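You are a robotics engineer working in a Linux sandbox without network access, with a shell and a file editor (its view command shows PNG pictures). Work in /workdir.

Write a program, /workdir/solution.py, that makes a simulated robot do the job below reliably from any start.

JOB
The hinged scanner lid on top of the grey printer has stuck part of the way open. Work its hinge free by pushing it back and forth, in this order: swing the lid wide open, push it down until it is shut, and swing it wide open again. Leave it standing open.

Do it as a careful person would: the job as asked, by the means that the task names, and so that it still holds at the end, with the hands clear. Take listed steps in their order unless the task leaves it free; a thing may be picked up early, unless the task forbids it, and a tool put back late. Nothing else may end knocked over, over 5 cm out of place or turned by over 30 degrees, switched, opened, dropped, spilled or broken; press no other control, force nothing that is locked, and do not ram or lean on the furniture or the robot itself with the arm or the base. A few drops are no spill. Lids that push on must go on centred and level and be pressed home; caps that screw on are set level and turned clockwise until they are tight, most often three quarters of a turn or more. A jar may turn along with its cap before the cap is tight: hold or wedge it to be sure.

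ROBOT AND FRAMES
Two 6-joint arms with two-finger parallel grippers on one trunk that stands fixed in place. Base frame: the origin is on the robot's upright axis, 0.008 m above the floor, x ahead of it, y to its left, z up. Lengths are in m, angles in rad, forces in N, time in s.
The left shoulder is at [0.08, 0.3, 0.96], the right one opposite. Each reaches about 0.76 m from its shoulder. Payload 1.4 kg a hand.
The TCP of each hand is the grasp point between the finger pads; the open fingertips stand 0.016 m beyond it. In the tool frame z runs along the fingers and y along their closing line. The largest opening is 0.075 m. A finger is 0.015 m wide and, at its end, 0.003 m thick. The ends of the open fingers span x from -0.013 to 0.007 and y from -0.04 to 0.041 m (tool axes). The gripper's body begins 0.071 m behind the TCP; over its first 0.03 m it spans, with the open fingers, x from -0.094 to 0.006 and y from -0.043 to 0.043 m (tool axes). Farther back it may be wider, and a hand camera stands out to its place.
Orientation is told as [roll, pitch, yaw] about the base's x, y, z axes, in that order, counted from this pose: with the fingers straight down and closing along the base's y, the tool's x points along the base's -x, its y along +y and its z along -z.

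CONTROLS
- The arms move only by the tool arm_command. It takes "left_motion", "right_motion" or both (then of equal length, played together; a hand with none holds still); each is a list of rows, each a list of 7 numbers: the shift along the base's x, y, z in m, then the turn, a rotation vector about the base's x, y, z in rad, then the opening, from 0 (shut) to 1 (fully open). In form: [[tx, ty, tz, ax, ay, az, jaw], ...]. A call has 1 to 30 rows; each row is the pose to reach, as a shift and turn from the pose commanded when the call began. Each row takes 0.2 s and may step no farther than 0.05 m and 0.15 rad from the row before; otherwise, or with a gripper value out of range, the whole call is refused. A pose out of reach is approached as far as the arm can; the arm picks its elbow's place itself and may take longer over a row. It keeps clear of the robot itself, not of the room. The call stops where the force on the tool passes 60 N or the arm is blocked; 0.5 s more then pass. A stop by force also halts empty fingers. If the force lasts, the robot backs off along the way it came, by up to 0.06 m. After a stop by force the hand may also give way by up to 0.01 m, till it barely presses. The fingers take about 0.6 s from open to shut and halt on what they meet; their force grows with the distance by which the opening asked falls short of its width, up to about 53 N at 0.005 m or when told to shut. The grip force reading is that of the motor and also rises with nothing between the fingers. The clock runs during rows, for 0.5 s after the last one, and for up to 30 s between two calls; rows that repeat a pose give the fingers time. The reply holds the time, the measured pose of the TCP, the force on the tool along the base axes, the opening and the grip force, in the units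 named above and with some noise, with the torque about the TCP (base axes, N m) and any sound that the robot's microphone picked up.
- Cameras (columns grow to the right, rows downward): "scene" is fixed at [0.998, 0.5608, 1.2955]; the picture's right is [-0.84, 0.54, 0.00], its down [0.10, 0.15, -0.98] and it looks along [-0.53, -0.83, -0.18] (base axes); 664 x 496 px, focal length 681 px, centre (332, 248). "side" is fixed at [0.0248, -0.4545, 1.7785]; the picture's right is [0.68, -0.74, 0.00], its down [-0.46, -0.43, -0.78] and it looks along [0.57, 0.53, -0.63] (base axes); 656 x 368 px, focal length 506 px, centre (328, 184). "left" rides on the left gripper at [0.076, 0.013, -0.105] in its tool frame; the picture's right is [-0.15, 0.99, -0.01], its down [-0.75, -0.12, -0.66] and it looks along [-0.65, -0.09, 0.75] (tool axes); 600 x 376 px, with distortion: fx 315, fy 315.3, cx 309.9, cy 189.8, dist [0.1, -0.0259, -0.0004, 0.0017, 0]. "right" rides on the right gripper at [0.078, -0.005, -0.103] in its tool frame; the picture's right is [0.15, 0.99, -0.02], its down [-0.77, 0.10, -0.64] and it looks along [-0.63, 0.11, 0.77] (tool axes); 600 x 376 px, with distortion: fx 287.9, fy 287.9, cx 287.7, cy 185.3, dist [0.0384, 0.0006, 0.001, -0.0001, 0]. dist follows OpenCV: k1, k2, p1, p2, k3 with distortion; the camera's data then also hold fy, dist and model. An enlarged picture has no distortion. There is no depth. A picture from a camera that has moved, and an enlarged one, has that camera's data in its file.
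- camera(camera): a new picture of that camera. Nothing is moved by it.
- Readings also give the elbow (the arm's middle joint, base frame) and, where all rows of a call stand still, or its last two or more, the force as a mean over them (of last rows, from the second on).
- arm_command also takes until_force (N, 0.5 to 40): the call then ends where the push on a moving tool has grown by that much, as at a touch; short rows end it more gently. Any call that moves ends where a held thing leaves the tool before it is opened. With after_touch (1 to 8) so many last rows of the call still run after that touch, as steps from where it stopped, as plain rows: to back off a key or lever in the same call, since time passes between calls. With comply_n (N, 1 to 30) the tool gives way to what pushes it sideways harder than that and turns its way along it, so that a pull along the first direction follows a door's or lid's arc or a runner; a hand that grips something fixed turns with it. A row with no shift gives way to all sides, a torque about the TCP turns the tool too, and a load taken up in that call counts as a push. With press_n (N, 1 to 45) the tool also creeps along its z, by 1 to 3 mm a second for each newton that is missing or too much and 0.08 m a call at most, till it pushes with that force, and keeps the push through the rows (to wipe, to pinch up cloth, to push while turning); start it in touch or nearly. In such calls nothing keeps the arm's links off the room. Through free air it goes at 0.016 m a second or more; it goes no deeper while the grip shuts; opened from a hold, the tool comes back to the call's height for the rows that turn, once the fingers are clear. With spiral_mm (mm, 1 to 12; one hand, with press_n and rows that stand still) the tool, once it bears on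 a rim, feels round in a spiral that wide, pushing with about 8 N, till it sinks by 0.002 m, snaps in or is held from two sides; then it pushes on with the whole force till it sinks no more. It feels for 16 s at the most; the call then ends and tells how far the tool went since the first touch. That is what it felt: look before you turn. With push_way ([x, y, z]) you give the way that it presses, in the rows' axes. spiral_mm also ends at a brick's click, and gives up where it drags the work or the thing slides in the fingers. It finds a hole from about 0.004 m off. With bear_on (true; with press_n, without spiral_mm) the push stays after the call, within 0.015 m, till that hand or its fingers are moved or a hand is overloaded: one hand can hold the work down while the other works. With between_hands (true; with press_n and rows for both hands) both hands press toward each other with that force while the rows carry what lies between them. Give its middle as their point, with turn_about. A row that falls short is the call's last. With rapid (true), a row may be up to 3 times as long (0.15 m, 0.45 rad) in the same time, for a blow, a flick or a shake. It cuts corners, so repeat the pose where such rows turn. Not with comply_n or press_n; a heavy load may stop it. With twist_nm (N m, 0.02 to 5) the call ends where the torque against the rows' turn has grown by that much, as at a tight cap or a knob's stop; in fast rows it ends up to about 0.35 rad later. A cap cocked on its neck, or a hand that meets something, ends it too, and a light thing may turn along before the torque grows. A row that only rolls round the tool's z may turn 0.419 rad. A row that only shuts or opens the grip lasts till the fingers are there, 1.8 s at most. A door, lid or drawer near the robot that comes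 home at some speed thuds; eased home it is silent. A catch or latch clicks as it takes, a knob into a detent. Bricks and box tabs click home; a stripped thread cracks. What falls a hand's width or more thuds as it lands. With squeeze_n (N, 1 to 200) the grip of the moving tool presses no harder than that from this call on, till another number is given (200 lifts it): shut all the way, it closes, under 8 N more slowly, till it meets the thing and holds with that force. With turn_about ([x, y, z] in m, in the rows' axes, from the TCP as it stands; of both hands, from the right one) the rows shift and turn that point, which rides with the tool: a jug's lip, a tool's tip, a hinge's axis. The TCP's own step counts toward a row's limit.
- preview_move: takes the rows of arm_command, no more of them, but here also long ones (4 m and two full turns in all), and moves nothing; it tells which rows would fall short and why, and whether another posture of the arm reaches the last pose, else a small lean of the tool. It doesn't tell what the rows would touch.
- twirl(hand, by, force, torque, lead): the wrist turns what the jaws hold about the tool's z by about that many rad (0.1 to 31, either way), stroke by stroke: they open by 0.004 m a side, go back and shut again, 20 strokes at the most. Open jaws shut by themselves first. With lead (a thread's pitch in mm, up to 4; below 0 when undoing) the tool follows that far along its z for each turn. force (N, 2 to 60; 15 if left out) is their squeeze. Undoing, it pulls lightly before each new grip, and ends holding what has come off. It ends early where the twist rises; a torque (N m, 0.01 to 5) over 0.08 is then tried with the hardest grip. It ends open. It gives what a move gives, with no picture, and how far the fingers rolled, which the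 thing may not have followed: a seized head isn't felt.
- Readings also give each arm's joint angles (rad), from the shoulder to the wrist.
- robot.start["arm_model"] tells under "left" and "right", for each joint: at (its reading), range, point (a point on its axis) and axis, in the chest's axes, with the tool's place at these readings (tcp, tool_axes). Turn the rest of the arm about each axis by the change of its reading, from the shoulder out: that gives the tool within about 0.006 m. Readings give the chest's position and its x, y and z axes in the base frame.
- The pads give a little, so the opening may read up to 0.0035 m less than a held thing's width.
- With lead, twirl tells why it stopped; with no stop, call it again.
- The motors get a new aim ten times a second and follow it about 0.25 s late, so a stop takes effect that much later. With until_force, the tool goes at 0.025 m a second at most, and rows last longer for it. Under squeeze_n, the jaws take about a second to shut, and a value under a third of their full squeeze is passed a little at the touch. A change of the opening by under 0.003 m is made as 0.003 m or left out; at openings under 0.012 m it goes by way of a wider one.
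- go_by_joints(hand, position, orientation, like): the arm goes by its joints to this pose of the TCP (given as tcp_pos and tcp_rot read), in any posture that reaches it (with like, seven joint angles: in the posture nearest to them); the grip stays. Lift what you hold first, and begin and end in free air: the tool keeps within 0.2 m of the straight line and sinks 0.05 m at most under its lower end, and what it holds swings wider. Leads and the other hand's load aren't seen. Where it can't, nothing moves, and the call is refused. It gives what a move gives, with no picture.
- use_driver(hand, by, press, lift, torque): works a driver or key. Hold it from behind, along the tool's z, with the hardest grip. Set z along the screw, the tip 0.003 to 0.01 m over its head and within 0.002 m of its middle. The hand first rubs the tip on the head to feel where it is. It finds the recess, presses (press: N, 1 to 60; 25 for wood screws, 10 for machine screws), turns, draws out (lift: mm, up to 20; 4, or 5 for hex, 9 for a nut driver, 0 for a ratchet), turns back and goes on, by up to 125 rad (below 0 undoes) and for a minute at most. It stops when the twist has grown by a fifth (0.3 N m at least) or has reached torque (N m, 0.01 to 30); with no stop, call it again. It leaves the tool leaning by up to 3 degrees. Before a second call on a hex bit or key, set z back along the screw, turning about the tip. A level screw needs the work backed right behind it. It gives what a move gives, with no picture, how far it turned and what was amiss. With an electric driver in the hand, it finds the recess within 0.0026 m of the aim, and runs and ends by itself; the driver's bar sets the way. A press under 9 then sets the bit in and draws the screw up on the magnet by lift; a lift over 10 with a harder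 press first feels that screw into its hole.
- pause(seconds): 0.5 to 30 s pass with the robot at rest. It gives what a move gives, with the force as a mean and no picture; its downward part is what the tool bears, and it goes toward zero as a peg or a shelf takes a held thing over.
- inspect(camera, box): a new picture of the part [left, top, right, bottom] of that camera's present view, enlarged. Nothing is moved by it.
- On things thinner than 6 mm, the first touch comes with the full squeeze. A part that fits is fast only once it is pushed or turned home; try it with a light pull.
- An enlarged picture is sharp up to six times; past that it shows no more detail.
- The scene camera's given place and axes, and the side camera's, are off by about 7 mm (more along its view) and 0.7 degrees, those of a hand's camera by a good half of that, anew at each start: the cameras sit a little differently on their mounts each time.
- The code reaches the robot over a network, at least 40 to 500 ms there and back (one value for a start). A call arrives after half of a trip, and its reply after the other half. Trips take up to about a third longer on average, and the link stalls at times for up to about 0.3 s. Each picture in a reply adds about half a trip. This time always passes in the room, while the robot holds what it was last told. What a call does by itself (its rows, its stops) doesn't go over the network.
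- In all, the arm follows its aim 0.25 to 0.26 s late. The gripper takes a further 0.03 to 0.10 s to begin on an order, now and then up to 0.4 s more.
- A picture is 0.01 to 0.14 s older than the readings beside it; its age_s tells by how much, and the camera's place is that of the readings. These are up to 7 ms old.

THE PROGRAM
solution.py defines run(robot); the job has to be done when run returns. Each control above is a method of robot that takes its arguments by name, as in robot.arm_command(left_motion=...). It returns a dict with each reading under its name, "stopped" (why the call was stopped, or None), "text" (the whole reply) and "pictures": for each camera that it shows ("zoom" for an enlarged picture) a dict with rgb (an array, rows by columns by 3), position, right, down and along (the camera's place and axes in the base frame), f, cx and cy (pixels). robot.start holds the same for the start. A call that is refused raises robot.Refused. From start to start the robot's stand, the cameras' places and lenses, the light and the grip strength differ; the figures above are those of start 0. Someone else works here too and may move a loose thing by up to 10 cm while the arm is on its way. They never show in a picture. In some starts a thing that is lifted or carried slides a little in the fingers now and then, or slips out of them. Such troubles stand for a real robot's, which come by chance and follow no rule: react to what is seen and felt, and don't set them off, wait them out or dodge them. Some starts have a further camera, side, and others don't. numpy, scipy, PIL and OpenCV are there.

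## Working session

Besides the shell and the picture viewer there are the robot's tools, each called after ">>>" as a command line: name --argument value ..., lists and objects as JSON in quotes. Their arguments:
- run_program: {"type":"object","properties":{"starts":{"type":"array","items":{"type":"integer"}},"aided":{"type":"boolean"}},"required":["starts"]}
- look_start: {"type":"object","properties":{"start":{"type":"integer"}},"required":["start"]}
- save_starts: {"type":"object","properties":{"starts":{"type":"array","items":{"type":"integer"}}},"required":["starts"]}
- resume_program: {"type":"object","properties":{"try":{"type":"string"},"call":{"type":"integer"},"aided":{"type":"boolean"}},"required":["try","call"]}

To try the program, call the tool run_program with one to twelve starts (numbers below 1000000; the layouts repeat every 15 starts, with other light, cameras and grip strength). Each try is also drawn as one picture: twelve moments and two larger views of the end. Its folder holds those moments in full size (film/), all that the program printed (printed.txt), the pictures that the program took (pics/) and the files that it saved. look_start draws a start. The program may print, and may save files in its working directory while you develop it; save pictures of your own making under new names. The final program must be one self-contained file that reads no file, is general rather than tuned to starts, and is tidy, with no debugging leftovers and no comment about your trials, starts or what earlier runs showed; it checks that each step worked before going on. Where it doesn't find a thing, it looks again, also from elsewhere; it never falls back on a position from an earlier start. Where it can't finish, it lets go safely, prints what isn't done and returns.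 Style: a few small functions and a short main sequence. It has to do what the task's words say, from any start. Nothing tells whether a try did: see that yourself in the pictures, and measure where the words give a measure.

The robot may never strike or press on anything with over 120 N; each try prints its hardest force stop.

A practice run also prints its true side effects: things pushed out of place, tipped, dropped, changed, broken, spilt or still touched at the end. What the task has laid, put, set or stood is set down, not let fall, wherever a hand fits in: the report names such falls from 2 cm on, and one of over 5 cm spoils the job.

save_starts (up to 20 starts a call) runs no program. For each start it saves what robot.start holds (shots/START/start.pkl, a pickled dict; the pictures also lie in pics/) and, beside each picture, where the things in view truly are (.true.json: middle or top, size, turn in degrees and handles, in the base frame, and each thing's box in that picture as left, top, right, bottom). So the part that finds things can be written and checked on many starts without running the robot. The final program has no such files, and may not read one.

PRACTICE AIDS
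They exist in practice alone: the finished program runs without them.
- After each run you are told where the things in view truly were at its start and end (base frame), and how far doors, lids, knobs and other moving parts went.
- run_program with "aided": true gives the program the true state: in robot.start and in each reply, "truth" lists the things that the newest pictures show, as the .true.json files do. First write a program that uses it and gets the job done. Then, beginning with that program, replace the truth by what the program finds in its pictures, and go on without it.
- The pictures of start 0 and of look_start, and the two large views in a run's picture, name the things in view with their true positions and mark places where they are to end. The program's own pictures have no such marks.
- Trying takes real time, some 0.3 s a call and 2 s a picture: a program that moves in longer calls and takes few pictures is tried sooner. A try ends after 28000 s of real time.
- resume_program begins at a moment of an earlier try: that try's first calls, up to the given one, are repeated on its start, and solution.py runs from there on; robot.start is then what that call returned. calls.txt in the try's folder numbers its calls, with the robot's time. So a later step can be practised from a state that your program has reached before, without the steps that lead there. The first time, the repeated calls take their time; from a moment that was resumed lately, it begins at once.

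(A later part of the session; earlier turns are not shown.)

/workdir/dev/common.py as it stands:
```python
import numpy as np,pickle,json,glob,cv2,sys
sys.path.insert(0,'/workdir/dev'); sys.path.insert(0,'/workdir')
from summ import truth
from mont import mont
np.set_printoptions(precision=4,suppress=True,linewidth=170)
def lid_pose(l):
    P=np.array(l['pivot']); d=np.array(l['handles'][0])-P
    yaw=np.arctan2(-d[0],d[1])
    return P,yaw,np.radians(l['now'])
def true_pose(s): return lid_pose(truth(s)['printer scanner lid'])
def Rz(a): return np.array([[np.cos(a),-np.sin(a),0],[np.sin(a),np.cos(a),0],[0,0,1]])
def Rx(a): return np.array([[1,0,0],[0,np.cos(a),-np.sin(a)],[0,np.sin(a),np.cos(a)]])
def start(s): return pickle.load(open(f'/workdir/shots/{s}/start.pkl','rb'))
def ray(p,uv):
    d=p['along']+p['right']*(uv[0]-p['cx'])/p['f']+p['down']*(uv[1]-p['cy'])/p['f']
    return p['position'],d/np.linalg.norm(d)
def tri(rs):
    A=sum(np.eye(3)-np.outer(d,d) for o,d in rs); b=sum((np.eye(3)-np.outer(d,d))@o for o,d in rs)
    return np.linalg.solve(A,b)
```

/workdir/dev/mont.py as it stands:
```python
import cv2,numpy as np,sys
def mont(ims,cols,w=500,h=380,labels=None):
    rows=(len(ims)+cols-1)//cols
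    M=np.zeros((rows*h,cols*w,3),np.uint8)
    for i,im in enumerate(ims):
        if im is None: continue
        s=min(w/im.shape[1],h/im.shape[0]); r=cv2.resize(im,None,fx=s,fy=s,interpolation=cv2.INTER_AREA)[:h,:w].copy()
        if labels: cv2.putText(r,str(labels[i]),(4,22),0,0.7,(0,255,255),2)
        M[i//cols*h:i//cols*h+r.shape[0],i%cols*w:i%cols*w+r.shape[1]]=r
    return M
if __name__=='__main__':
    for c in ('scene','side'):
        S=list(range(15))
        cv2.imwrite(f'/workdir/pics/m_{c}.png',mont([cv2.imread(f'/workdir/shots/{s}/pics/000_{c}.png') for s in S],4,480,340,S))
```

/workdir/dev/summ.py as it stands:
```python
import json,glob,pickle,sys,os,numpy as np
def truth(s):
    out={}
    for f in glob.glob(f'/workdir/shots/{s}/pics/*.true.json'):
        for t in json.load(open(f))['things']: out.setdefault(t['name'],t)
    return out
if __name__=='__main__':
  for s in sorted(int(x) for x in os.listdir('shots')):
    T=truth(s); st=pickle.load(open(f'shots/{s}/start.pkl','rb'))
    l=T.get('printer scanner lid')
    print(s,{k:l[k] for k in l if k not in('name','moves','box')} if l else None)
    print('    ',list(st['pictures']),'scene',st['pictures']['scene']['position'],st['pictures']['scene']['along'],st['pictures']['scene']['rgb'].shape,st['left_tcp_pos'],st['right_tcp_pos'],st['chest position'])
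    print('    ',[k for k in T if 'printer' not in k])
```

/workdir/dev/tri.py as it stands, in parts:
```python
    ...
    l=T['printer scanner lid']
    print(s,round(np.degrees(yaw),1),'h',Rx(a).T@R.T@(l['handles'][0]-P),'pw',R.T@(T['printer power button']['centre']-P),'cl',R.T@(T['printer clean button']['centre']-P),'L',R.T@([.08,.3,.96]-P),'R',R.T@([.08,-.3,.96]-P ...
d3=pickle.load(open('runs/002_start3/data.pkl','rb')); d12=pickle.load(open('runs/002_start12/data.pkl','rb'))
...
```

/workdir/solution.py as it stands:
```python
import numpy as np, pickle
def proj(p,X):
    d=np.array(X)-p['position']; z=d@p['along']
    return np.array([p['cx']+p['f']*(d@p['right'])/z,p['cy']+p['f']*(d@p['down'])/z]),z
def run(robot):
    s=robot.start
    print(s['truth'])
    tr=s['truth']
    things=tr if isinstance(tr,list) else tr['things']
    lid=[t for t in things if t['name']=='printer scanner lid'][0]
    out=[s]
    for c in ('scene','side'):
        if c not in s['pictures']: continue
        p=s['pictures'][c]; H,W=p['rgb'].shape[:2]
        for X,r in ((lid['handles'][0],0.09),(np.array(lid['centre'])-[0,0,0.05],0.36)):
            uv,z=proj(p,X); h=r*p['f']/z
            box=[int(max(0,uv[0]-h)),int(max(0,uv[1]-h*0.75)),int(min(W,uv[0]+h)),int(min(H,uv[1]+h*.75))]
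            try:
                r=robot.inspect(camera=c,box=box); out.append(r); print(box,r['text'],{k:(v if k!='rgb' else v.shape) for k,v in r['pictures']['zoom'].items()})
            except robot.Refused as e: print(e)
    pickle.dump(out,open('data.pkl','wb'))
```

```bash
cd /workdir; sed -i "s/'pw',R.T@(T\['printer power button'\]\['centre'\]-P),'cl',R.T@(T\['printer clean button'\]\['centre'\]-P),/'pw',R.T@(T.get('printer power button',l)['centre']-P),/" dev/tri.py; python3 dev/tri.py
```

```text
0 41.8 h [-0.      0.3187  0.0141] pw [-0.0998  0.3713 -0.096 ] L [-0.2214  0.9219  0.008 ] R [-0.6217  0.475   0.008 ]
1 49.6 h [0.     0.3187 0.0151] pw [-0.0992  0.3712 -0.096 ] L [-0.2155  0.875   0.003 ] R [-0.6724  0.4861  0.003 ]
2 49.6 h [0.     0.3185 0.0141] pw [-0.1     0.3705 -0.097 ] L [-0.1656  0.8951 -0.004 ] R [-0.6226  0.5062 -0.004 ]
3 52.1 h [0.     0.3188 0.0135] pw [-0.1001  0.3708 -0.097 ] L [-0.1543  0.9169 -0.009 ] R [-0.6275  0.548  -0.009 ]
4 44.6 h [-0.      0.3189  0.014 ] pw [-0.1001  0.3713 -0.096 ] L [-0.1952  0.9299  0.005 ] R [-0.6165  0.5028  0.005 ]
5 44.2 h [-0.      0.3187  0.0141] pw [-0.0992  0.3713 -0.096 ] L [-0.1612  0.9701 -0.004 ] R [-0.5796  0.54   -0.004 ]
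6 53.4 h [0.     0.3188 0.0144] pw [-0.0997  0.3707 -0.097 ] L [-0.2043  0.8635  0.001 ] R [-0.6859  0.5057  0.001 ]
7 44.6 h [0.     0.3189 0.014 ] pw [-0.1001  0.3713 -0.096 ] L [-0.1564  0.9465 -0.008 ] R [-0.5777  0.5193 -0.008 ]
8 49.1 h [0.     0.3193 0.0138] pw [0.0119 0.1268 0.069 ] L [-0.1393  0.9153 -0.009 ] R [-0.5928  0.5224 -0.009 ]
9 53.5 h [0.     0.3189 0.0143] pw [-0.1004  0.3711 -0.096 ] L [-0.1464  0.8856  0.007 ] R [-0.6288  0.5287  0.007 ]
10 51.9 h [-0.      0.3196  0.0144] pw [-0.0995  0.3718 -0.096 ] L [-0.1616  0.905  -0.009 ] R [-0.6339  0.5349 -0.009 ]
11 45.7 h [-0.      0.3189  0.014 ] pw [-0.0997  0.371  -0.096 ] L [-0.1533  0.9394  0.008 ] R [-0.5824  0.5201  0.008 ]
12 48.3 h [0.     0.3182 0.0148] pw [-0.0997  0.3705 -0.096 ] L [-0.159   0.9016 -0.002 ] R [-0.607   0.5025 -0.002 ]
13 53.1 h [-0.      0.3198  0.0143] pw [-0.1     0.3713 -0.096 ] L [-0.1396  0.8769  0.006 ] R [-0.6193  0.5166  0.006 ]
14 52.8 h [0.     0.3191 0.015 ] pw [-0.1     0.3712 -0.096 ] L [-0.1679  0.8835  0.004 ] R [-0.6456  0.5204  0.004 ]
[[ 0.005   0.008  -0.0063  0.0131 -0.0107 -0.0049]
 [ 0.0005  0.0006 -0.0004  0.0029  0.0002 -0.0049]
 [-0.0007  0.0102  0.009  -0.0149 -0.0021 -0.0158]
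 [ 0.0015 -0.0016 -0.0012 -0.0043 -0.0013  0.0005]] 0.7852416246217799
lidFLT [0.2751 0.308  0.0352]
lidFLB [ 0.2758  0.3114 -0.0007]
lidBLT [0.2744 0.0115 0.0367]
lidFRT [-0.2753  0.3082  0.0354]
lidFRB [-0.2746  0.3098 -0.0014]
lidBRT [-0.2743  0.0115  0.0366]
bodyFLT [ 0.2725  0.3007 -0.0111]
bodyFLB [ 0.2741  0.3026 -0.0369]
bodyFRT [-0.2725  0.3009 -0.0114]
bodyFRB [-0.2733  0.302  -0.0375]
blackFRT [-0.2694  0.2994 -0.0062]
supTL [0.2232 0.0481 0.215 ]
supTR [-0.1063  0.0551  0.2147]
supBR [-0.1022  0.0999  0.0501]
supBL [0.2232 0.1011 0.0526]
tabLoT [0.0595 0.3283 0.0151]
tabRoT [-0.0598  0.3272  0.0158]
tabLoB [0.0596 0.3278 0.009 ]
tabRoB [-0.0594  0.3264  0.0096]
tabLiT [0.0596 0.3108 0.0165]
tabRiT [-0.06    0.3115  0.0172]
glassFL [ 0.201   0.2763 -0.0085]
glassFR [-0.1984  0.2772 -0.0054]
panTL [-0.0758  0.3047 -0.0427]
panTR [-0.2532  0.3122 -0.0368]
panBL [-0.0747  0.3801 -0.1189]
panBR [-0.2549  0.3828 -0.1135]
scrTL [-0.0991  0.3197 -0.0421]
scrTR [-0.1893  0.3185 -0.0422]
scrBL [-0.1012  0.3531 -0.0746]
scrBR [-0.1861  0.3529 -0.0749]
copy [-0.1902  0.3728 -0.095 ]
power [-0.1004  0.3728 -0.095 ]
logo [0.06   0.0813 0.1403]
```

```bash
cd /workdir; cat > dev/kin.py <<'E'
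from common import *
from scipy.spatial.transform import Rotation as Rot
from scipy.optimize import least_squares
M=start(0)['arm_model']
def fk(h,q):
    m=M[h]; R=np.eye(3); t=np.zeros(3); pts=[]
    for i in range(7):
        p=np.array(m['point'][i]); pts.append(R@p+t)
        Ri=Rot.from_rotvec(np.array(m['axis'][i])*(q[i]-m['at'][i])).as_matrix()
        t=t+R@(p-Ri@p); R=R@Ri
    return R@m['tcp']+t+[0,0,.96],R@np.array(m['tool_axes']).T,np.array(pts)+[0,0,.96]
def ik(h,p,R,q0=None):
    m=M[h]; lo,hi=np.array(m['range']).T; hi=hi+1e-9
    def f(q):
        a,b,_=fk(h,q); return np.r_[(a-p)*5,Rot.from_matrix(b@R.T).as_rotvec()]
    best=None
    for q6 in(-1.5,0,1.5):
        o=least_squares(f,np.clip([0,.4,0,2.2,-1,1.57,q6],lo,hi),bounds=(lo,hi))
        if best is None or o.cost<best.cost: best=o
    return best.x,np.linalg.norm(best.fun)
def tool(a,pitch,side):
    z=np.array([np.cos(a)*np.cos(pitch),-np.sin(a)*np.cos(pitch),np.sin(pitch)]); x=side*np.array([np.sin(a),np.cos(a),0])
    return np.c_[x,np.cross(z,x),z]
if __name__=='__main__':
  for s in (0,5,6,7):
    P,yaw,a=true_pose(s); R=Rz(yaw); print(s)
    for name,h,p,T in [('pre','right',(-.31,.345,.03),tool(.785,0,1)),('pre-','right',(-.31,.345,.03),tool(.785,0,-1)),('in','right',(-.24,.28,.03),tool(.785,0,1)),('in-','right',(-.24,.28,.03),tool(.785,0,-1)),
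        ('pre70','right',(-.26,.36,.03),tool(1.22,0,-1)),('in70','right',(-.23,.28,.03),tool(1.22,0,-1)),('op70','right',(-.23,.225,.17),tool(1.22,0,-1)),
        ('pre70+','right',(-.26,.36,.03),tool(1.22,0,1)),('in70+','right',(-.23,.28,.03),tool(1.22,0,1)),('op70+','right',(-.23,.225,.17),tool(1.22,0,1)),
        ('open','right',(-.24,.225,.17),tool(.785,0,-1)),('tabR','right',(-.03,.325,.02),tool(1.05,0,-1)),('tabL','left',(0,.325,.02),tool(1.57,0,1)),('preL','left',(0,.45,.02),tool(1.57,0,1))]:
        q,e=ik(h,R@p+P,R@T); print('  ',name,q,round(e,3),'wrist-sh',round(np.linalg.norm(fk(h,q)[2][4]-fk(h,q)[2][1]),3))
E
python3 dev/kin.py
```

```text
0
   pre [ 0.4208  0.0303  0.      3.0081 -1.4543  2.0462  1.5753] 0.014 wrist-sh 0.097
   pre- [ 0.7527  0.2139  0.      2.8023 -1.4436  2.3782 -1.5694] 0.001 wrist-sh 0.148
   in [ 0.2734  0.3001  0.      2.6555 -1.3832  1.8988  1.571 ] 0.002 wrist-sh 0.184
   in- [ 0.5404  0.3946  0.      2.4899 -1.3135  2.1658 -1.5707] 0.0 wrist-sh 0.223
   pre70 [ 0.8488  0.4959  0.      2.2788 -1.1775  2.9096 -1.5448] 0.006 wrist-sh 0.271
   in70 [ 0.6359  0.5761  0.      2.145  -1.1486  2.6963 -1.5692] 0.001 wrist-sh 0.299
   op70 [ 0.4991  0.2786  0.      1.9051 -0.6128  2.5595 -1.5708] 0.0 wrist-sh 0.348
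   pre70+ [ 0.776   0.3003  0.      2.6459 -1.3641  2.8365  1.5813] 0.003 wrist-sh 0.186
   in70+ [ 0.5154  0.3938  0.      2.4916 -1.3144  2.5757  1.5708] 0.0 wrist-sh 0.223
   op70+ [ 0.3526  0.0259  0.      2.2011 -0.6561  2.413   1.5707] 0.0 wrist-sh 0.288
   open [ 0.3763  0.0225  0.      2.2046 -0.6562  2.0017 -1.5708] 0.0 wrist-sh 0.287
   tabR [ 0.7354  1.1212  0.      1.1097 -0.6599  2.6258 -1.5708] 0.0 wrist-sh 0.468
   tabL [ 0.4318  0.8447  0.      1.6698 -0.9437  1.163  -1.5708] 0.0 wrist-sh 0.39
   preL [ 0.298   0.5617  0.      2.2423 -1.2333  1.0293 -1.5708] 0.0 wrist-sh 0.279
5
   pre [ 0.035  -0.067   0.      3.0142 -1.3746  1.6193  1.5705] 0.002 wrist-sh 0.095
   pre- [ 0.4749  0.0307  0.      2.9247 -1.3837  2.0592 -1.5704] 0.001 wrist-sh 0.118
   in [ 0.031   0.2463  0.      2.6412 -1.3166  1.6152  1.5707] 0.0 wrist-sh 0.187
   in- [ 0.3333  0.2916  0.      2.5697 -1.2901  1.9176 -1.5707] 0.0 wrist-sh 0.204
   pre70 [ 0.7001  0.3505  0.      2.4698 -1.2465  2.7195 -1.568 ] 0.001 wrist-sh 0.228
   in70 [ 0.4846  0.4637  0.      2.2769 -1.1696  2.5038 -1.5707] 0.0 wrist-sh 0.271
   op70 [ 0.3461  0.1935  0.      1.9617 -0.5842  2.3654 -1.5708] 0.0 wrist-sh 0.337
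   pre70+ [ 0.5502  0.1431  0.      2.7888 -1.3602  2.5694  1.5713] 0.0 wrist-sh 0.151
   in70+ [ 0.3071  0.2957  0.      2.5632 -1.2879  2.3263  1.5707] 0.0 wrist-sh 0.206
   op70+ [ 0.1554 -0.0165  0.      2.1922 -0.6049  2.1746  1.5707] 0.0 wrist-sh 0.289
   open [ 0.1783 -0.0269  0.      2.2025 -0.6047  1.7625 -1.5708] 0.0 wrist-sh 0.287
   tabR [ 0.6511  0.9431  0.      1.4145 -0.7866  2.5003 -1.5708] 0.0 wrist-sh 0.43
   tabL [ 0.5386  0.898   0.      1.5033 -0.8306  1.311  -1.5708] 0.0 wrist-sh 0.417
   preL [ 0.456   0.565   0.      2.154  -1.1482  1.2284 -1.5708] 0.0 wrist-sh 0.298
6
   pre [ 0.5705  0.2135  0.      2.7358 -1.3784  1.9945  1.5707] 0.0 wrist-sh 0.164
   pre- [ 0.8388  0.3328  0.      2.5422 -1.3041  2.2628 -1.5708] 0.0 wrist-sh 0.211
   in [ 0.4661  0.4391  0.      2.3554 -1.2236  1.8901  1.5707] 0.0 wrist-sh 0.254
   in- [ 0.6862  0.5305  0.      2.1881 -1.1476  2.1102 -1.5708] 0.0 wrist-sh 0.29
   pre70 [ 0.9542  0.6299  0.      1.9979 -1.053   2.8133 -1.567 ] 0.001 wrist-sh 0.329
   in70 [ 0.7771  0.7275  0.      1.8135 -0.97    2.6361 -1.5708] 0.0 wrist-sh 0.365
   op70 [ 0.661   0.5163  0.      1.5374 -0.4828  2.52   -1.5708] 0.0 wrist-sh 0.411
   pre70+ [ 0.8707  0.424   0.      2.3816 -1.234   2.7297  1.5714] 0.0 wrist-sh 0.248
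   in70+ [ 0.6655  0.5305  0.      2.1879 -1.1475  2.5245  1.5707] 0.0 wrist-sh 0.29
   op70+ [ 0.5328  0.267   0.      1.8905 -0.5866  2.3917  1.5707] 0.0 wrist-sh 0.35
   open [ 0.5523  0.2632  0.      1.8955 -0.5878  1.9764 -1.5708] 0.0 wrist-sh 0.349
   tabR [ 0.879   1.4493  0.      0.4177 -0.3003  2.5285 -1.5747] 0.063 wrist-sh 0.514
   tabL [ 0.2217  0.6659  0.      1.9889 -1.0841  1.1544 -1.5708] 0.0 wrist-sh 0.331
   preL [ 0.06    0.404   0.      2.4965 -1.3298  0.9926 -1.5708] 0.0 wrist-sh 0.221
7
   pre [ 0.1249 -0.1888  0.      3.0537 -1.289   1.7014  1.5704] 0.009 wrist-sh 0.085
   pre- [ 0.5782 -0.0272  0.      2.946  -1.3471  2.1555 -1.5703] 0.001 wrist-sh 0.112
   in [ 0.091   0.1845  0.      2.6987 -1.3123  1.6682  1.5707] 0.0 wrist-sh 0.173
   in- [ 0.4029  0.2468  0.      2.6078 -1.2835  1.9802 -1.5708] 0.0 wrist-sh 0.195
   pre70 [ 0.7718  0.3281  0.      2.4789 -1.2343  2.7841 -1.5691] 0.001 wrist-sh 0.225
   in70 [ 0.5457  0.4317  0.      2.3066 -1.1672  2.5579 -1.5707] 0.0 wrist-sh 0.265
   op70 [ 0.4014  0.1527  0.      1.9934 -0.5752  2.4137 -1.5708] 0.0 wrist-sh 0.33
   pre70+ [ 0.6409  0.1013  0.      2.8068 -1.3362  2.6531  1.5716] 0.001 wrist-sh 0.147
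   in70+ [ 0.3755  0.2498  0.      2.6034 -1.2823  2.3878  1.5707] 0.0 wrist-sh 0.196
   op70+ [ 0.2128 -0.0727  0.      2.2287 -0.5852  2.225   1.5707] 0.0 wrist-sh 0.282
   open [ 0.237  -0.0819  0.      2.2372 -0.5844  1.8143 -1.5708] 0.0 wrist-sh 0.28
   tabR [ 0.6971  0.9207  0.      1.4404 -0.7901  2.5393 -1.5708] 0.0 wrist-sh 0.426
   tabL [ 0.5288  0.8128  0.      1.6517 -0.8938  1.3082 -1.5708] 0.0 wrist-sh 0.393
   preL [ 0.44    0.493   0.      2.2628 -1.1851  1.2194 -1.5708] 0.0 wrist-sh 0.274
```

```bash
cd /workdir; cat > dev/base.py <<'E'
import numpy as np, pickle
from scipy.spatial.transform import Rotation as Rot
np.set_printoptions(precision=3,suppress=True,linewidth=200)
R0=np.diag([-1.,1,-1])
def Rz(a): return Rot.from_rotvec([0,0,a]).as_matrix()
def Rx(a): return Rot.from_rotvec([a,0,0]).as_matrix()
def proj(p,X):
    d=np.array(X)-p['position']; z=d@p['along']
    return np.array([p['cx']+p['f']*(d@p['right'])/z,p['cy']+p['f']*(d@p['down'])/z]),z
def tool(a,pitch,side):
    a=np.radians(a);pitch=np.radians(pitch)
    z=np.array([np.cos(a)*np.cos(pitch),-np.sin(a)*np.cos(pitch),np.sin(pitch)]); x=side*np.array([np.sin(a),np.cos(a),0])
    return np.c_[x,np.cross(z,x),z]
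class B:
    def __init__(s,robot):
        s.r=robot; s.last=robot.start; s.log=[robot.start]; s.jaw={'left':1.,'right':1.}; s.lid=None
        s.note(robot.start)
        if s.lid is None: s.note(robot.camera(camera='scene'))
        s.P=np.array(s.lid['pivot']); d=np.array(s.lid['handles'][0])-s.P; s.R=Rz(np.arctan2(-d[0],d[1]))
    def note(s,r):
        s.log.append(r)
        if 'left_tcp_pos' in r or 'right_tcp_pos' in r: s.last={**s.last,**r}
        for t in r.get('truth') or []:
            if t['name']=='printer scanner lid': s.lid=t
        return r
    def pose(s,h): return np.array(s.last[h+'_tcp_pos']),Rot.from_euler('xyz',s.last[h+'_tcp_rot']).as_matrix()@R0
    def rel(s,h,d,w=(0,0,0),jaw=None,step=.03,hold=0,**k):
        if jaw is not None: s.jaw[h]=jaw
        d=np.array(d,float);w=np.array(w,float)
        n=int(max(1,np.ceil(np.linalg.norm(d)/step),np.ceil(np.linalg.norm(w)/.12)))
        rows=[[*(d*min(i,n)/n),*(w*min(i,n)/n),s.jaw[h]] for i in range(1,n+1+hold)]
        r=s.note(s.r.arm_command(**{h+'_motion':[[float(x) for x in r] for r in rows]},**k))
        if r['stopped']: print('STOP',r['stopped'])
        return r
    def go(s,h,p,T,**k):
        a,b=s.pose(h)
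        return s.rel(h,s.R@p+s.P-a,Rot.from_matrix(s.R@T@b.T).as_rotvec(),**k)
    def show(s,h,tag='',look=False):
        if look: s.note(s.r.camera(camera='scene'))
        a,b=s.pose(h); b=s.R.T@b
        print(tag,h[0],'t',s.last['time_s'],'p',s.R.T@(a-s.P),'pitch %.1f roll %.1f'%(np.degrees(np.arcsin(b[2,2])),np.degrees(np.arcsin(b[2,0]))),'F',np.round(s.R.T@s.last[h+'_force'],1),'q',np.round(s.last[h+'_joint angles'],2),'lid',s.lid['now'] if look else '')
    def zoom(s,c,X,r):
        if c not in s.log[0]['pictures']: return
        p=s.log[0]['pictures'][c]; H,W=p['rgb'].shape[:2]
        uv,z=proj(p,X); h=r*p['f']/z
        box=[int(max(0,uv[0]-h)),int(max(0,uv[1]-h*0.75)),int(min(W,uv[0]+h)),int(min(H,uv[1]+h*.75))]
        try: s.note(s.r.inspect(camera=c,box=box))
        except s.r.Refused as e: print(e)
    def cam(s,c): return s.note(s.r.camera(camera=c))
    def save(s): pickle.dump(s.log,open('data.pkl','wb'))
E
cat dev/base.py > solution.py; cat >> solution.py <<'E'
def run(robot):
    b=B(robot)
    try: exp(b)
    finally: b.save()
def exp(b):
    TR=tool(60,0,-1); TL=tool(80,0,1)
    r=b.rel('right',[0,0,.1]); print(r['text'],list(r['pictures']))
    b.go('right',[-.32,.40,.04],TR); b.show('right')
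    b.go('right',[-.32,.40,.04],TR); b.show('right')
    b.rel('left',[0,0,.1])
    b.go('left',[.05,.5,.08],TL); b.show('left')
    b.go('left',[.05,.5,.08],TL); b.show('left')
    b.cam('left');b.cam('right')
    for h in ('left','right'):
        for c in ('scene','side'): b.zoom(c,b.pose(h)[0]-.06*b.pose(h)[1][:,2],.17)
    b.go('right',[-.28,.35,.028],TR,jaw=0,hold=3); b.show('right')
    b.go('right',[-.28,.35,.028],TR); b.show('right')
    b.cam('right')
    b.go('right',[-.243,.29,.028],TR,step=.01); b.show('right',look=True)
    for c in ('scene','side'): b.zoom(c,b.pose('right')[0],.15)
    p=np.array([-.243,.29,.028])
    for i in range(16):
        q=Rx(np.radians(2.5))@p
        r=b.rel('right',b.R@(q-p),step=.007,hold=2); p=q
        b.show('right',str(p),look=True)
        if np.linalg.norm(b.last['right_force'])>45: break
    for c in ('scene','side'): b.zoom(c,b.pose('right')[0],.15)
    b.cam('right')
    b.rel('right',b.R@[0,.03,-.05],step=.01); b.show('right',look=True)
    b.rel('right',b.R@[-.05,.08,0],step=.01); b.show('right',look=True)
    b.note(b.r.pause(seconds=10)); b.show('right',look=True)
    b.cam('left');b.cam('right');b.cam('side')
E
```

```text
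(no output)
```

>>> run_program --starts '[3,12]' --aided true

```text
start 3: the program ran to its end; ended at 60 s after 63 calls; force stops 0; side effects: none; picture: runs/003_start3/film.png
truly, at the start (base frame, m): printer scanner lid middle [0.803, -0.052, 1.031], turned to 10.8 degrees (shut 0.0, open 36.0); printer clean button middle [0.464, -0.096, 0.872], slid to -0.0 (shut 0.0, open 0.003); printer copy button middle [0.488, -0.064, 0.872], slid to -0.0 (shut 0.0, open 0.003); printer scan button middle [0.516, -0.029, 0.872], slid to -0.0 (shut 0.0, open 0.003); printer power button middle [0.544, 0.007, 0.872], slid to -0.0 (shut 0.0, open 0.003); dresser top right drawer middle [0.561, -0.086, 0.598], slid to 0.0 (shut 0.0, open 0.304); paper stack middle [0.636, -0.001, 0.754], turned -128.0 degrees; printer paper tray middle [0.645, -0.008, 0.742], slid to 0.0 (shut 0.0, open 0.17); shredder mode dial middle [0.486, 0.376, 0.469], turned to 0.0 degrees (shut 0.0, open 120.0)
truly, at the end (base frame, m): printer scanner lid middle [0.818, -0.062, 1.054], turned to 21.3 degrees (shut 0.0, open 36.0); printer copy button middle [0.494, -0.072, 0.872], slid to -0.0 (shut 0.0, open 0.003); printer power button middle [0.547, 0.0, 0.872], slid to -0.0 (shut 0.0, open 0.003); printer scan button middle [0.52, -0.036, 0.872], slid to -0.0 (shut 0.0, open 0.003); paper stack middle [0.64, -0.006, 0.754], turned -127.0 degrees; printer paper tray middle [0.649, -0.013, 0.742], slid to 0.0 (shut 0.0, open 0.17); printer middle [0.756, -0.03, 0.846], turned -127.0 degrees
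truly, parts that move: printer scanner lid turns from 0 (shut) to 36 (open) degrees: 10.8 at the start, 10.8 to 21.3 on the way, 21.3 at the end; printer clean button slides from 0 (shut) to 3 (open) mm: -0 at the start, -0 to -0 on the way, -0 at the end; printer copy button slides from 0 (shut) to 3 (open) mm: -0 at the start, -0 to -0 on the way, -0 at the end; printer scan button slides from 0 (shut) to 3 (open) mm: -0 at the start, -0 to -0 on the way, -0 at the end; printer power button slides from 0 (shut) to 3 (open) mm: -0 at the start, -0 to -0 on the way, -0 at the end; dresser top right drawer slides from 0 (shut) to 304 (open) mm: 0 at the start, 0 to 0 on the way, 0 at the end; printer paper tray slides from 0 (shut) to 170 (open) mm: 0 at the start, 0 to 0 on the way, 0 at the end; shredder mode dial turns from 0 (shut) to 120 (open) degrees: 0 at the start, 0 to 0 on the way, 0 at the end
 p [-0.242  0.286  0.045] pitch -2.5 roll 2.4 F [-0.9  3.  -5.3] q [ 0.6   0.39  0.    2.22 -0.98  2.31 -1.57] lid 10.8
[-0.243  0.281  0.078] r t 25.4 p [-0.241  0.285  0.044] pitch -4.4 roll 3.7 F [-2.1  4.8 -6.2] q [ 0.6   0.37  0.    2.21 -0.9   2.31 -1.57] lid 10.8
[-0.243  0.277  0.09 ] r t 27.0 p [-0.242  0.285  0.044] pitch -6.3 roll 4.8 F [-2.4  5.7 -8.4] q [ 0.6   0.35  0.    2.2  -0.83  2.3  -1.56] lid 10.8
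[-0.243  0.273  0.102] r t 28.6 p [-0.242  0.285  0.043] pitch -8.3 roll 6.0 F [-4.2  8.5 -9.7] q [ 0.6   0.33  0.    2.18 -0.75  2.3  -1.55] lid 10.8
[-0.243  0.268  0.114] r t 30.1 p [-0.241  0.284  0.043] pitch -10.2 roll 7.1 F [ -5.4  10.6 -11. ] q [ 0.59  0.32  0.    2.17 -0.68  2.28 -1.54] lid 10.9
[-0.243  0.263  0.125] r t 31.6 p [-0.241  0.279  0.051] pitch -10.9 roll 7.2 F [ -4.2  10.6 -10.1] q [ 0.58  0.3   0.    2.14 -0.62  2.27 -1.54] lid 12.5
[-0.243  0.257  0.137] r t 33.2 p [-0.24   0.272  0.067] pitch -10.3 roll 6.5 F [-4.7 10.1 -9.6] q [ 0.56  0.28  0.    2.1  -0.58  2.26 -1.54] lid 15.5
[-0.243  0.251  0.148] r t 34.7 p [-0.238  0.265  0.081] pitch -9.8 roll 5.9 F [-3.4  9.  -9.3] q [ 0.55  0.27  0.    2.06 -0.54  2.24 -1.54] lid 18.3
[-0.243  0.244  0.159] r t 36.3 p [-0.236  0.258  0.095] pitch -9.3 roll 5.4 F [-4.1 10.6 -9. ] q [ 0.53  0.26  0.    2.02 -0.5   2.23 -1.54] lid 21.2
[-0.243  0.237  0.169] r t 37.8 p [-0.236  0.254  0.094] pitch -11.3 roll 6.5 F [ -7.8  13.6 -11.5] q [ 0.52  0.26  0.    1.99 -0.43  2.22 -1.54] lid 21.3
[-0.243  0.23   0.179] r t 39.4 p [-0.233  0.253  0.092] pitch -13.6 roll 7.1 F [ -8.2  15.9 -11.5] q [ 0.52  0.26  0.    1.96 -0.35  2.19 -1.52] lid 21.3
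[-0.243  0.221  0.189] r t 40.9 p [-0.231  0.252  0.09 ] pitch -15.8 roll 7.8 F [-11.6  20.7 -13.4] q [ 0.51  0.26  0.    1.93 -0.28  2.17 -1.52] lid 21.3
[-0.243  0.213  0.199] r t 42.5 p [-0.229  0.251  0.088] pitch -18.2 roll 8.3 F [-13.8  24.7 -12.9] q [ 0.51  0.26  0.    1.89 -0.2   2.15 -1.51] lid 21.3
[-0.243  0.204  0.208] r t 44.0 p [-0.229  0.25   0.086] pitch -21.0 roll 8.7 F [-17.4  31.2 -14.4] q [ 0.5   0.26  0.    1.85 -0.11  2.13 -1.49] lid 21.3
 r t 46.4 p [-0.225  0.251  0.09 ] pitch -11.8 roll 4.4 F [ 1.5  5.2 -5.6] q [ 0.51  0.27  0.    1.98 -0.44  2.13 -1.52] lid 21.3
 r t 49.1 p [-0.288  0.31   0.152] pitch -0.9 roll 0.3 F [ 5.  -2.5  1.5] q [ 0.63 -0.03  0.    2.24 -0.62  2.33 -1.56] lid 21.3
 r t 59.8 p [-0.288  0.31   0.152] pitch -1.0 roll 0.3 F [ 4.  -2.3  0. ] q [ 0.63 -0.03  0.    2.24 -0.62  2.33 -1.56] lid 21.3

start 12: the program ran to its end; ended at 62 s after 63 calls; force stops 0; side effects: none; picture: runs/003_start12/film.png
truly, at the start (base frame, m): printer scanner lid middle [0.772, -0.087, 1.03], turned to 13.0 degrees (shut 0.0, open 36.0); printer clean button middle [0.429, -0.106, 0.866], slid to -0.0 (shut 0.0, open 0.003); printer copy button middle [0.456, -0.076, 0.866], slid to -0.0 (shut 0.0, open 0.003); printer scan button middle [0.486, -0.043, 0.866], slid to -0.0 (shut 0.0, open 0.003); printer power button middle [0.516, -0.009, 0.866], slid to -0.0 (shut 0.0, open 0.003); paper stack middle [0.607, -0.024, 0.747], turned -132.0 degrees; dresser top right drawer middle [0.527, -0.103, 0.592], slid to 0.0 (shut 0.0, open 0.304); printer paper tray middle [0.616, -0.031, 0.735], slid to 0.0 (shut 0.0, open 0.17); shredder mode dial middle [0.483, 0.363, 0.463], turned to 0.0 degrees (shut 0.0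, open 120.0)
truly, at the end (base frame, m): printer scanner lid middle [0.784, -0.096, 1.049], turned to 21.9 degrees (shut 0.0, open 36.0); printer clean button middle [0.432, -0.114, 0.866], slid to -0.0 (shut 0.0, open 0.003); printer copy button middle [0.458, -0.084, 0.866], slid to -0.0 (shut 0.0, open 0.003); printer power button middle [0.517, -0.015, 0.866], slid to -0.0 (shut 0.0, open 0.003); printer scan button middle [0.488, -0.049, 0.866], slid to -0.0 (shut 0.0, open 0.003); paper stack middle [0.609, -0.028, 0.747], turned -131.0 degrees; printer paper tray middle [0.617, -0.035, 0.735], slid to 0.0 (shut 0.0, open 0.17); printer middle [0.723, -0.06, 0.839], turned -130.0 degrees
truly, parts that move: printer scanner lid turns from 0 (shut) to 36 (open) degrees: 13 at the start, 13 to 21.9 on the way, 21.9 at the end; printer clean button slides from 0 (shut) to 3 (open) mm: -0 at the start, -0 to -0 on the way, -0 at the end; printer copy button slides from 0 (shut) to 3 (open) mm: -0 at the start, -0 to -0 on the way, -0 at the end; printer scan button slides from 0 (shut) to 3 (open) mm: -0 at the start, -0 to -0 on the way, -0 at the end; printer power button slides from 0 (shut) to 3 (open) mm: -0 at the start, -0 to -0 on the way, -0 at the end; dresser top right drawer slides from 0 (shut) to 304 (open) mm: 0 at the start, 0 to 0 on the way, 0 at the end; printer paper tray slides from 0 (shut) to 170 (open) mm: 0 at the start, 0 to 0 on the way, 0 at the end; shredder mode dial turns from 0 (shut) to 120 (open) degrees: 0 at the start, 0 to 0 on the way, 0 at the end
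.242  0.285  0.057] pitch -0.9 roll 1.1 F [ 0.   0.4 -3.8] q [ 0.65  0.3   0.    2.36 -1.07  2.42 -1.57] lid 13.0
[-0.243  0.281  0.078] r t 26.0 p [-0.243  0.284  0.057] pitch -2.7 roll 2.7 F [-0.6  3.2 -5.4] q [ 0.64  0.28  0.    2.35 -0.99  2.41 -1.57] lid 13.0
[-0.243  0.277  0.09 ] r t 27.6 p [-0.243  0.284  0.056] pitch -4.6 roll 4.1 F [-2.1  4.8 -7.4] q [ 0.64  0.25  0.    2.34 -0.91  2.4  -1.56] lid 13.0
[-0.243  0.273  0.102] r t 29.1 p [-0.243  0.284  0.056] pitch -6.4 roll 5.6 F [-2.3  7.4 -9. ] q [ 0.64  0.23  0.    2.33 -0.83  2.4  -1.55] lid 13.0
[-0.243  0.268  0.114] r t 30.7 p [-0.243  0.283  0.056] pitch -8.3 roll 6.9 F [ -4.9  11.  -10.6] q [ 0.64  0.21  0.    2.32 -0.75  2.39 -1.54] lid 13.0
[-0.243  0.263  0.125] r t 32.3 p [-0.242  0.279  0.071] pitch -8.0 roll 6.3 F [ -5.4  11.1 -10.3] q [ 0.62  0.18  0.    2.29 -0.7   2.37 -1.54] lid 16.0
[-0.243  0.257  0.137] r t 33.9 p [-0.24   0.273  0.086] pitch -7.3 roll 5.5 F [-4.8 10.7 -9.7] q [ 0.61  0.16  0.    2.25 -0.66  2.36 -1.54] lid 19.0
[-0.243  0.251  0.148] r t 35.5 p [-0.238  0.267  0.097] pitch -7.3 roll 5.1 F [ -4.4  11.2 -10.1] q [ 0.59  0.15  0.    2.22 -0.62  2.34 -1.54] lid 21.4
[-0.243  0.244  0.159] r t 37.0 p [-0.236  0.265  0.095] pitch -9.2 roll 6.5 F [ -6.4  14.1 -11.4] q [ 0.58  0.14  0.    2.2  -0.54  2.32 -1.53] lid 21.4
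[-0.243  0.237  0.169] r t 38.6 p [-0.235  0.262  0.094] pitch -11.3 roll 7.4 F [ -8.6  18.4 -12.8] q [ 0.57  0.13  0.    2.17 -0.47  2.3  -1.52] lid 21.5
[-0.243  0.23   0.179] r t 40.2 p [-0.234  0.257  0.093] pitch -13.3 roll 7.8 F [-10.2  18.5 -13.9] q [ 0.56  0.13  0.    2.14 -0.4   2.27 -1.51] lid 21.7
[-0.243  0.221  0.189] r t 41.8 p [-0.235  0.252  0.093] pitch -14.9 roll 8.4 F [-12.1  24.1 -14.6] q [ 0.54  0.13  0.    2.11 -0.33  2.26 -1.5 ] lid 21.9
[-0.243  0.213  0.199] r t 43.4 p [-0.235  0.252  0.092] pitch -17.1 roll 9.3 F [-15.   28.1 -16.3] q [ 0.54  0.13  0.    2.09 -0.25  2.25 -1.49] lid 21.9
[-0.243  0.204  0.208] r t 44.9 p [-0.236  0.251  0.09 ] pitch -19.4 roll 10.0 F [-18.6  35.8 -15.9] q [ 0.54  0.13  0.    2.05 -0.17  2.24 -1.47] lid 21.9
 r t 47.4 p [-0.231  0.254  0.094] pitch -11.2 roll 5.4 F [-0.1 10.1 -6.7] q [ 0.55  0.14  0.    2.16 -0.48  2.25 -1.51] lid 21.9
 r t 50.2 p [-0.29   0.312  0.157] pitch -0.4 roll -0.4 F [ 2.3 -1.7  1.8] q [ 0.7  -0.15  0.    2.36 -0.63  2.48 -1.55] lid 21.9
 r t 60.9 p [-0.29   0.312  0.157] pitch -0.3 roll -0.5 F [ 1.4 -2.   2.2] q [ 0.7  -0.15  0.    2.36 -0.64  2.48 -1.56] lid 21.9
```

View /workdir/runs/003_start3/film.png

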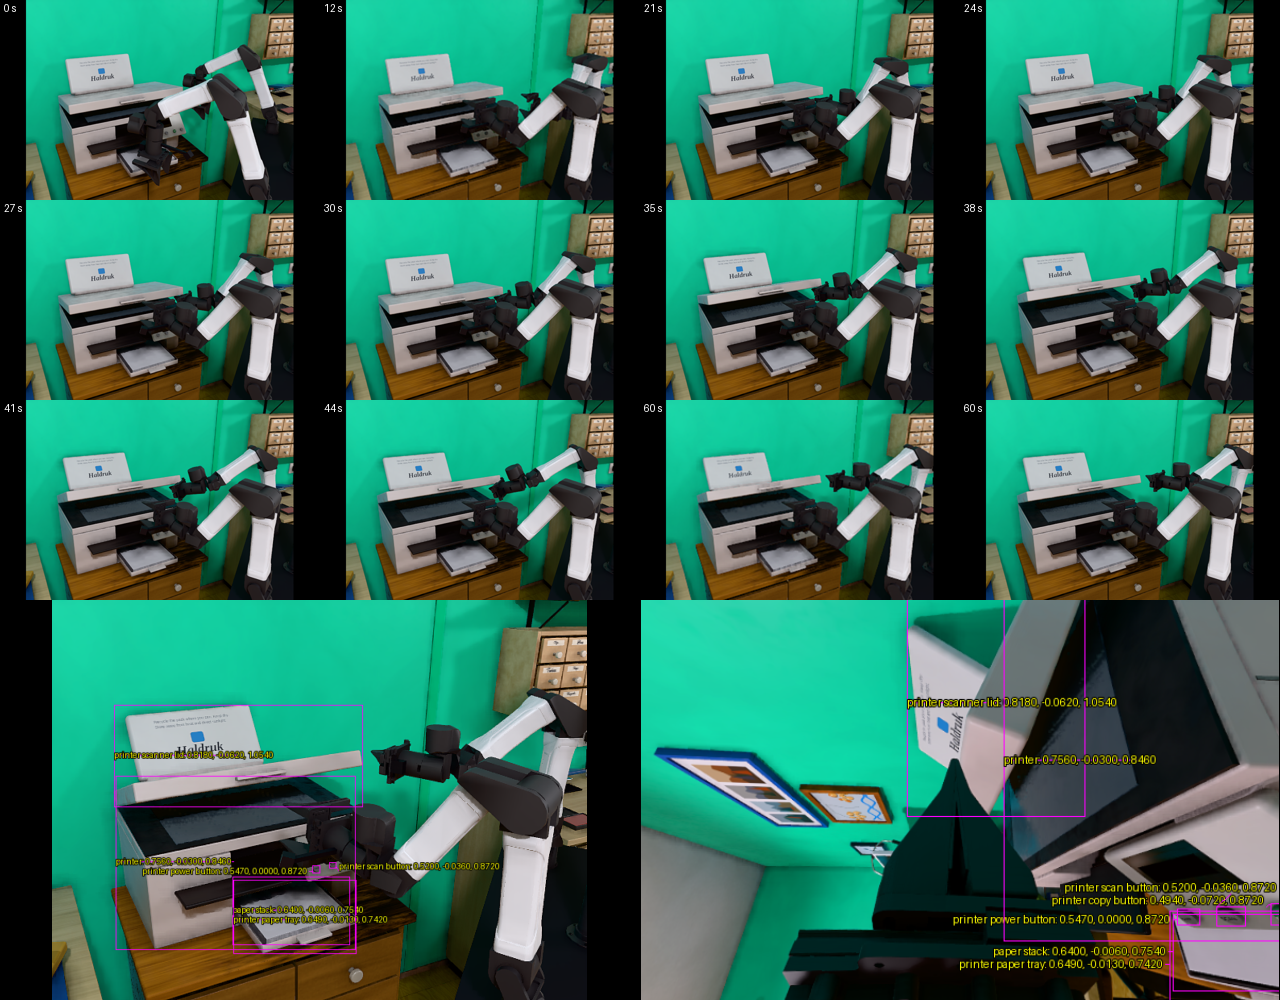

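```bash
cd /workdir; head -40 runs/003_start3/printed.txt; ls runs/003_start3/pics | grep png | tr '\n' ' '; python3 - <<'E'
import sys; sys.path.insert(0,'dev')
from mont import *
import glob
fs=sorted(glob.glob('runs/003_start3/pics/*zoom.png'))+sorted(glob.glob('runs/003_start3/pics/*side.png'))[-1:]
cv2.imwrite('pics/z2.png',mont([cv2.imread(f) for f in fs],3,664,496,[f[-12:] for f in fs]))
E
```

```text
time_s: 1.4
left_tcp_pos: [0.3926, 0.3016, 0.8916]
left_tcp_rot: [0.007, 0.017, -0.005]
left_force: [-0.8, -0.2, 0.8]
left_ft_torque: [-0.01, -0.03, -0.03]
left_finger_gap: 0.0751
left_gripper_force: 0.0
left_joint angles: [0.0, 0.459, 0.0, 1.614, 1.084, 1.578, -0.005]
left_elbow: [0.197, 0.2999, 1.197]
right_tcp_pos: [0.3961, -0.2995, 0.977]
right_tcp_rot: [0.009, 0.016, 0.003]
right_force: [-2.3, 0.0, -3.1]
right_ft_torque: [0.01, -0.08, 0.01]
right_finger_gap: 0.0751
right_gripper_force: 0.1
right_joint angles: [-0.002, 0.438, 0.0, 1.304, 1.415, 1.562, -0.005]
right_elbow: [0.192, -0.3001, 1.1991]
right joints allow a turn about the tool's z of: [2.094, -2.094]
chest position: [0.0, -0.0, 0.9599]
chest axes: [[1.0, 0.0, 0.0], [0.0, 1.0, 0.0], [0.0, 0.0, 1.0]] []
 r t 5.4 p [-0.319  0.397  0.048] pitch 0.1 roll -0.5 F [-0.  -0.6  3.4] q [ 0.91  0.13  0.    2.63 -1.19  2.6  -1.56] lid 
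 r t 6.2 p [-0.319  0.4    0.04 ] pitch 0.2 roll 0.3 F [ 1.  -1.3  2.9] q [ 0.92  0.17  0.    2.64 -1.25  2.62 -1.58] lid 
 l t 12.4 p [0.049 0.5   0.087] pitch 0.0 roll -0.1 F [-1.1  1.8  3.7] q [ 0.18  0.1   0.    2.42 -0.96  1.25 -1.57] lid 
 l t 13.2 p [0.051 0.499 0.081] pitch 0.1 roll -0.1 F [-1.1  1.1  3.5] q [ 0.18  0.13  0.    2.43 -0.99  1.25 -1.57] lid 
 r t 15.9 p [-0.283  0.353  0.03 ] pitch 0.1 roll -0.1 F [-2.1  0.9  1.4] q [ 0.77  0.33  0.    2.48 -1.24  2.48 -1.57] lid 
 r t 16.7 p [-0.282  0.35   0.026] pitch -0.2 roll 0.3 F [-4.4  2.2  2.2] q [ 0.76  0.34  0.    2.48 -1.24  2.47 -1.57] lid 
 r t 19.0 p [-0.242  0.29   0.029] pitch 0.3 roll -0.1 F [-5.6  1.1  3.1] q [ 0.61  0.47  0.    2.25 -1.15  2.32 -1.57] lid 10.8
[-0.243  0.289  0.041] r t 20.8 p [-0.241  0.289  0.032] pitch -0.7 roll 0.9 F [-0.1  0.9 -2.5] q [ 0.61  0.45  0.    2.24 -1.1   2.32 -1.57] lid 10.8
[-0.243  0.286  0.053] r t 22.4 p [-0.241  0.286  0.045] pitch -0.7 roll 0.9 F [-0.6  1.2 -3.4] q [ 0.6   0.41  0.    2.22 -1.05  2.31 -1.57] lid 10.8
[-0.243  0.284  0.066] r t 23.9 p [-0.242  0.286  0.045] pitch -2.5 roll 2.4 F [-0.9  3.  -5.3] q [ 0.6   0.39  0.    2.22 -0.98  2.31 -1.57] lid 10.8
[-0.243  0.281  0.078] r t 25.4 p [-0.241  0.285  0.044] pitch -4.4 roll 3.7 F [-2.1  4.8 -6.2] q [ 0.6   0.37  0.    2.21 -0.9   2.31 -1.57] lid 10.8
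[-0.243  0.277  0.09 ] r t 27.0 p [-0.242  0.285  0.044] pitch -6.3 roll 4.8 F [-2.4  5.7 -8.4] q [ 0.6   0.35  0.    2.2  -0.83  2.3  -1.56] lid 10.8
[-0.243  0.273  0.102] r t 28.6 p [-0.242  0.285  0.043] pitch -8.3 roll 6.0 F [-4.2  8.5 -9.7] q [ 0.6   0.33  0.    2.18 -0.75  2.3  -1.55] lid 10.8
[-0.243  0.268  0.114] r t 30.1 p [-0.241  0.284  0.043] pitch -10.2 roll 7.1 F [ -5.4  10.6 -11. ] q [ 0.59  0.32  0.    2.17 -0.68  2.28 -1.54] lid 10.9
[-0.243  0.263  0.125] r t 31.6 p [-0.241  0.279  0.051] pitch -10.9 roll 7.2 F [ -4.2  10.6 -10.1] q [ 0.58  0.3   0.    2.14 -0.62  2.27 -1.54] lid 12.5
[-0.243  0.257  0.137] r t 33.2 p [-0.24   0.272  0.067] pitch -10.3 roll 6.5 F [-4.7 10.1 -9.6] q [ 0.56  0.28  0.    2.1  -0.58  2.26 -1.54] lid 15.5
[-0.243  0.251  0.148] r t 34.7 p [-0.238  0.265  0.081] pitch -9.8 roll 5.9 F [-3.4  9.  -9.3] q [ 0.55  0.27  0.    2.06 -0.54  2.24 -1.54] lid 18.3
[-0.243  0.244  0.159] r t 36.3 p [-0.236  0.258  0.095] pitch -9.3 roll 5.4 F [-4.1 10.6 -9. ] q [ 0.53  0.26  0.    2.02 -0.5   2.23 -1.54] lid 21.2
[-0.243  0.237  0.169] r t 37.8 p [-0.236  0.254  0.094] pitch -11.3 roll 6.5 F [ -7.8  13.6 -11.5] q [ 0.52  0.26  0.    1.99 -0.43  2.22 -1.54] lid 21.3
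[-0.243  0.23   0.179] r t 39.4 p [-0.233  0.253  0.092] pitch -13.6 roll 7.1 F [ -8.2  15.9 -11.5] q [ 0.52  0.26  0.    1.96 -0.35  2.19 -1.52] lid 21.3
000_left.png 000_right.png 000_scene.png 000_side.png 009_left.png 010_right.png 011_zoom.png 012_zoom.png 013_zoom.png 014_zoom.png 017_right.png 020_scene.png 021_zoom.png 022_zoom.png 024_scene.png 026_scene.png 028_scene.png 030_scene.png 032_scene.png 034_scene.png 036_scene.png 038_scene.png 040_scene.png 042_scene.png 044_scene.png 046_scene.png 048_scene.png 050_scene.png 052_scene.png 054_scene.png 055_zoom.png 056_zoom.png 057_right.png 059_scene.png 061_scene.png 064_scene.png 065_left.png 066_right.png 067_side.png 
```

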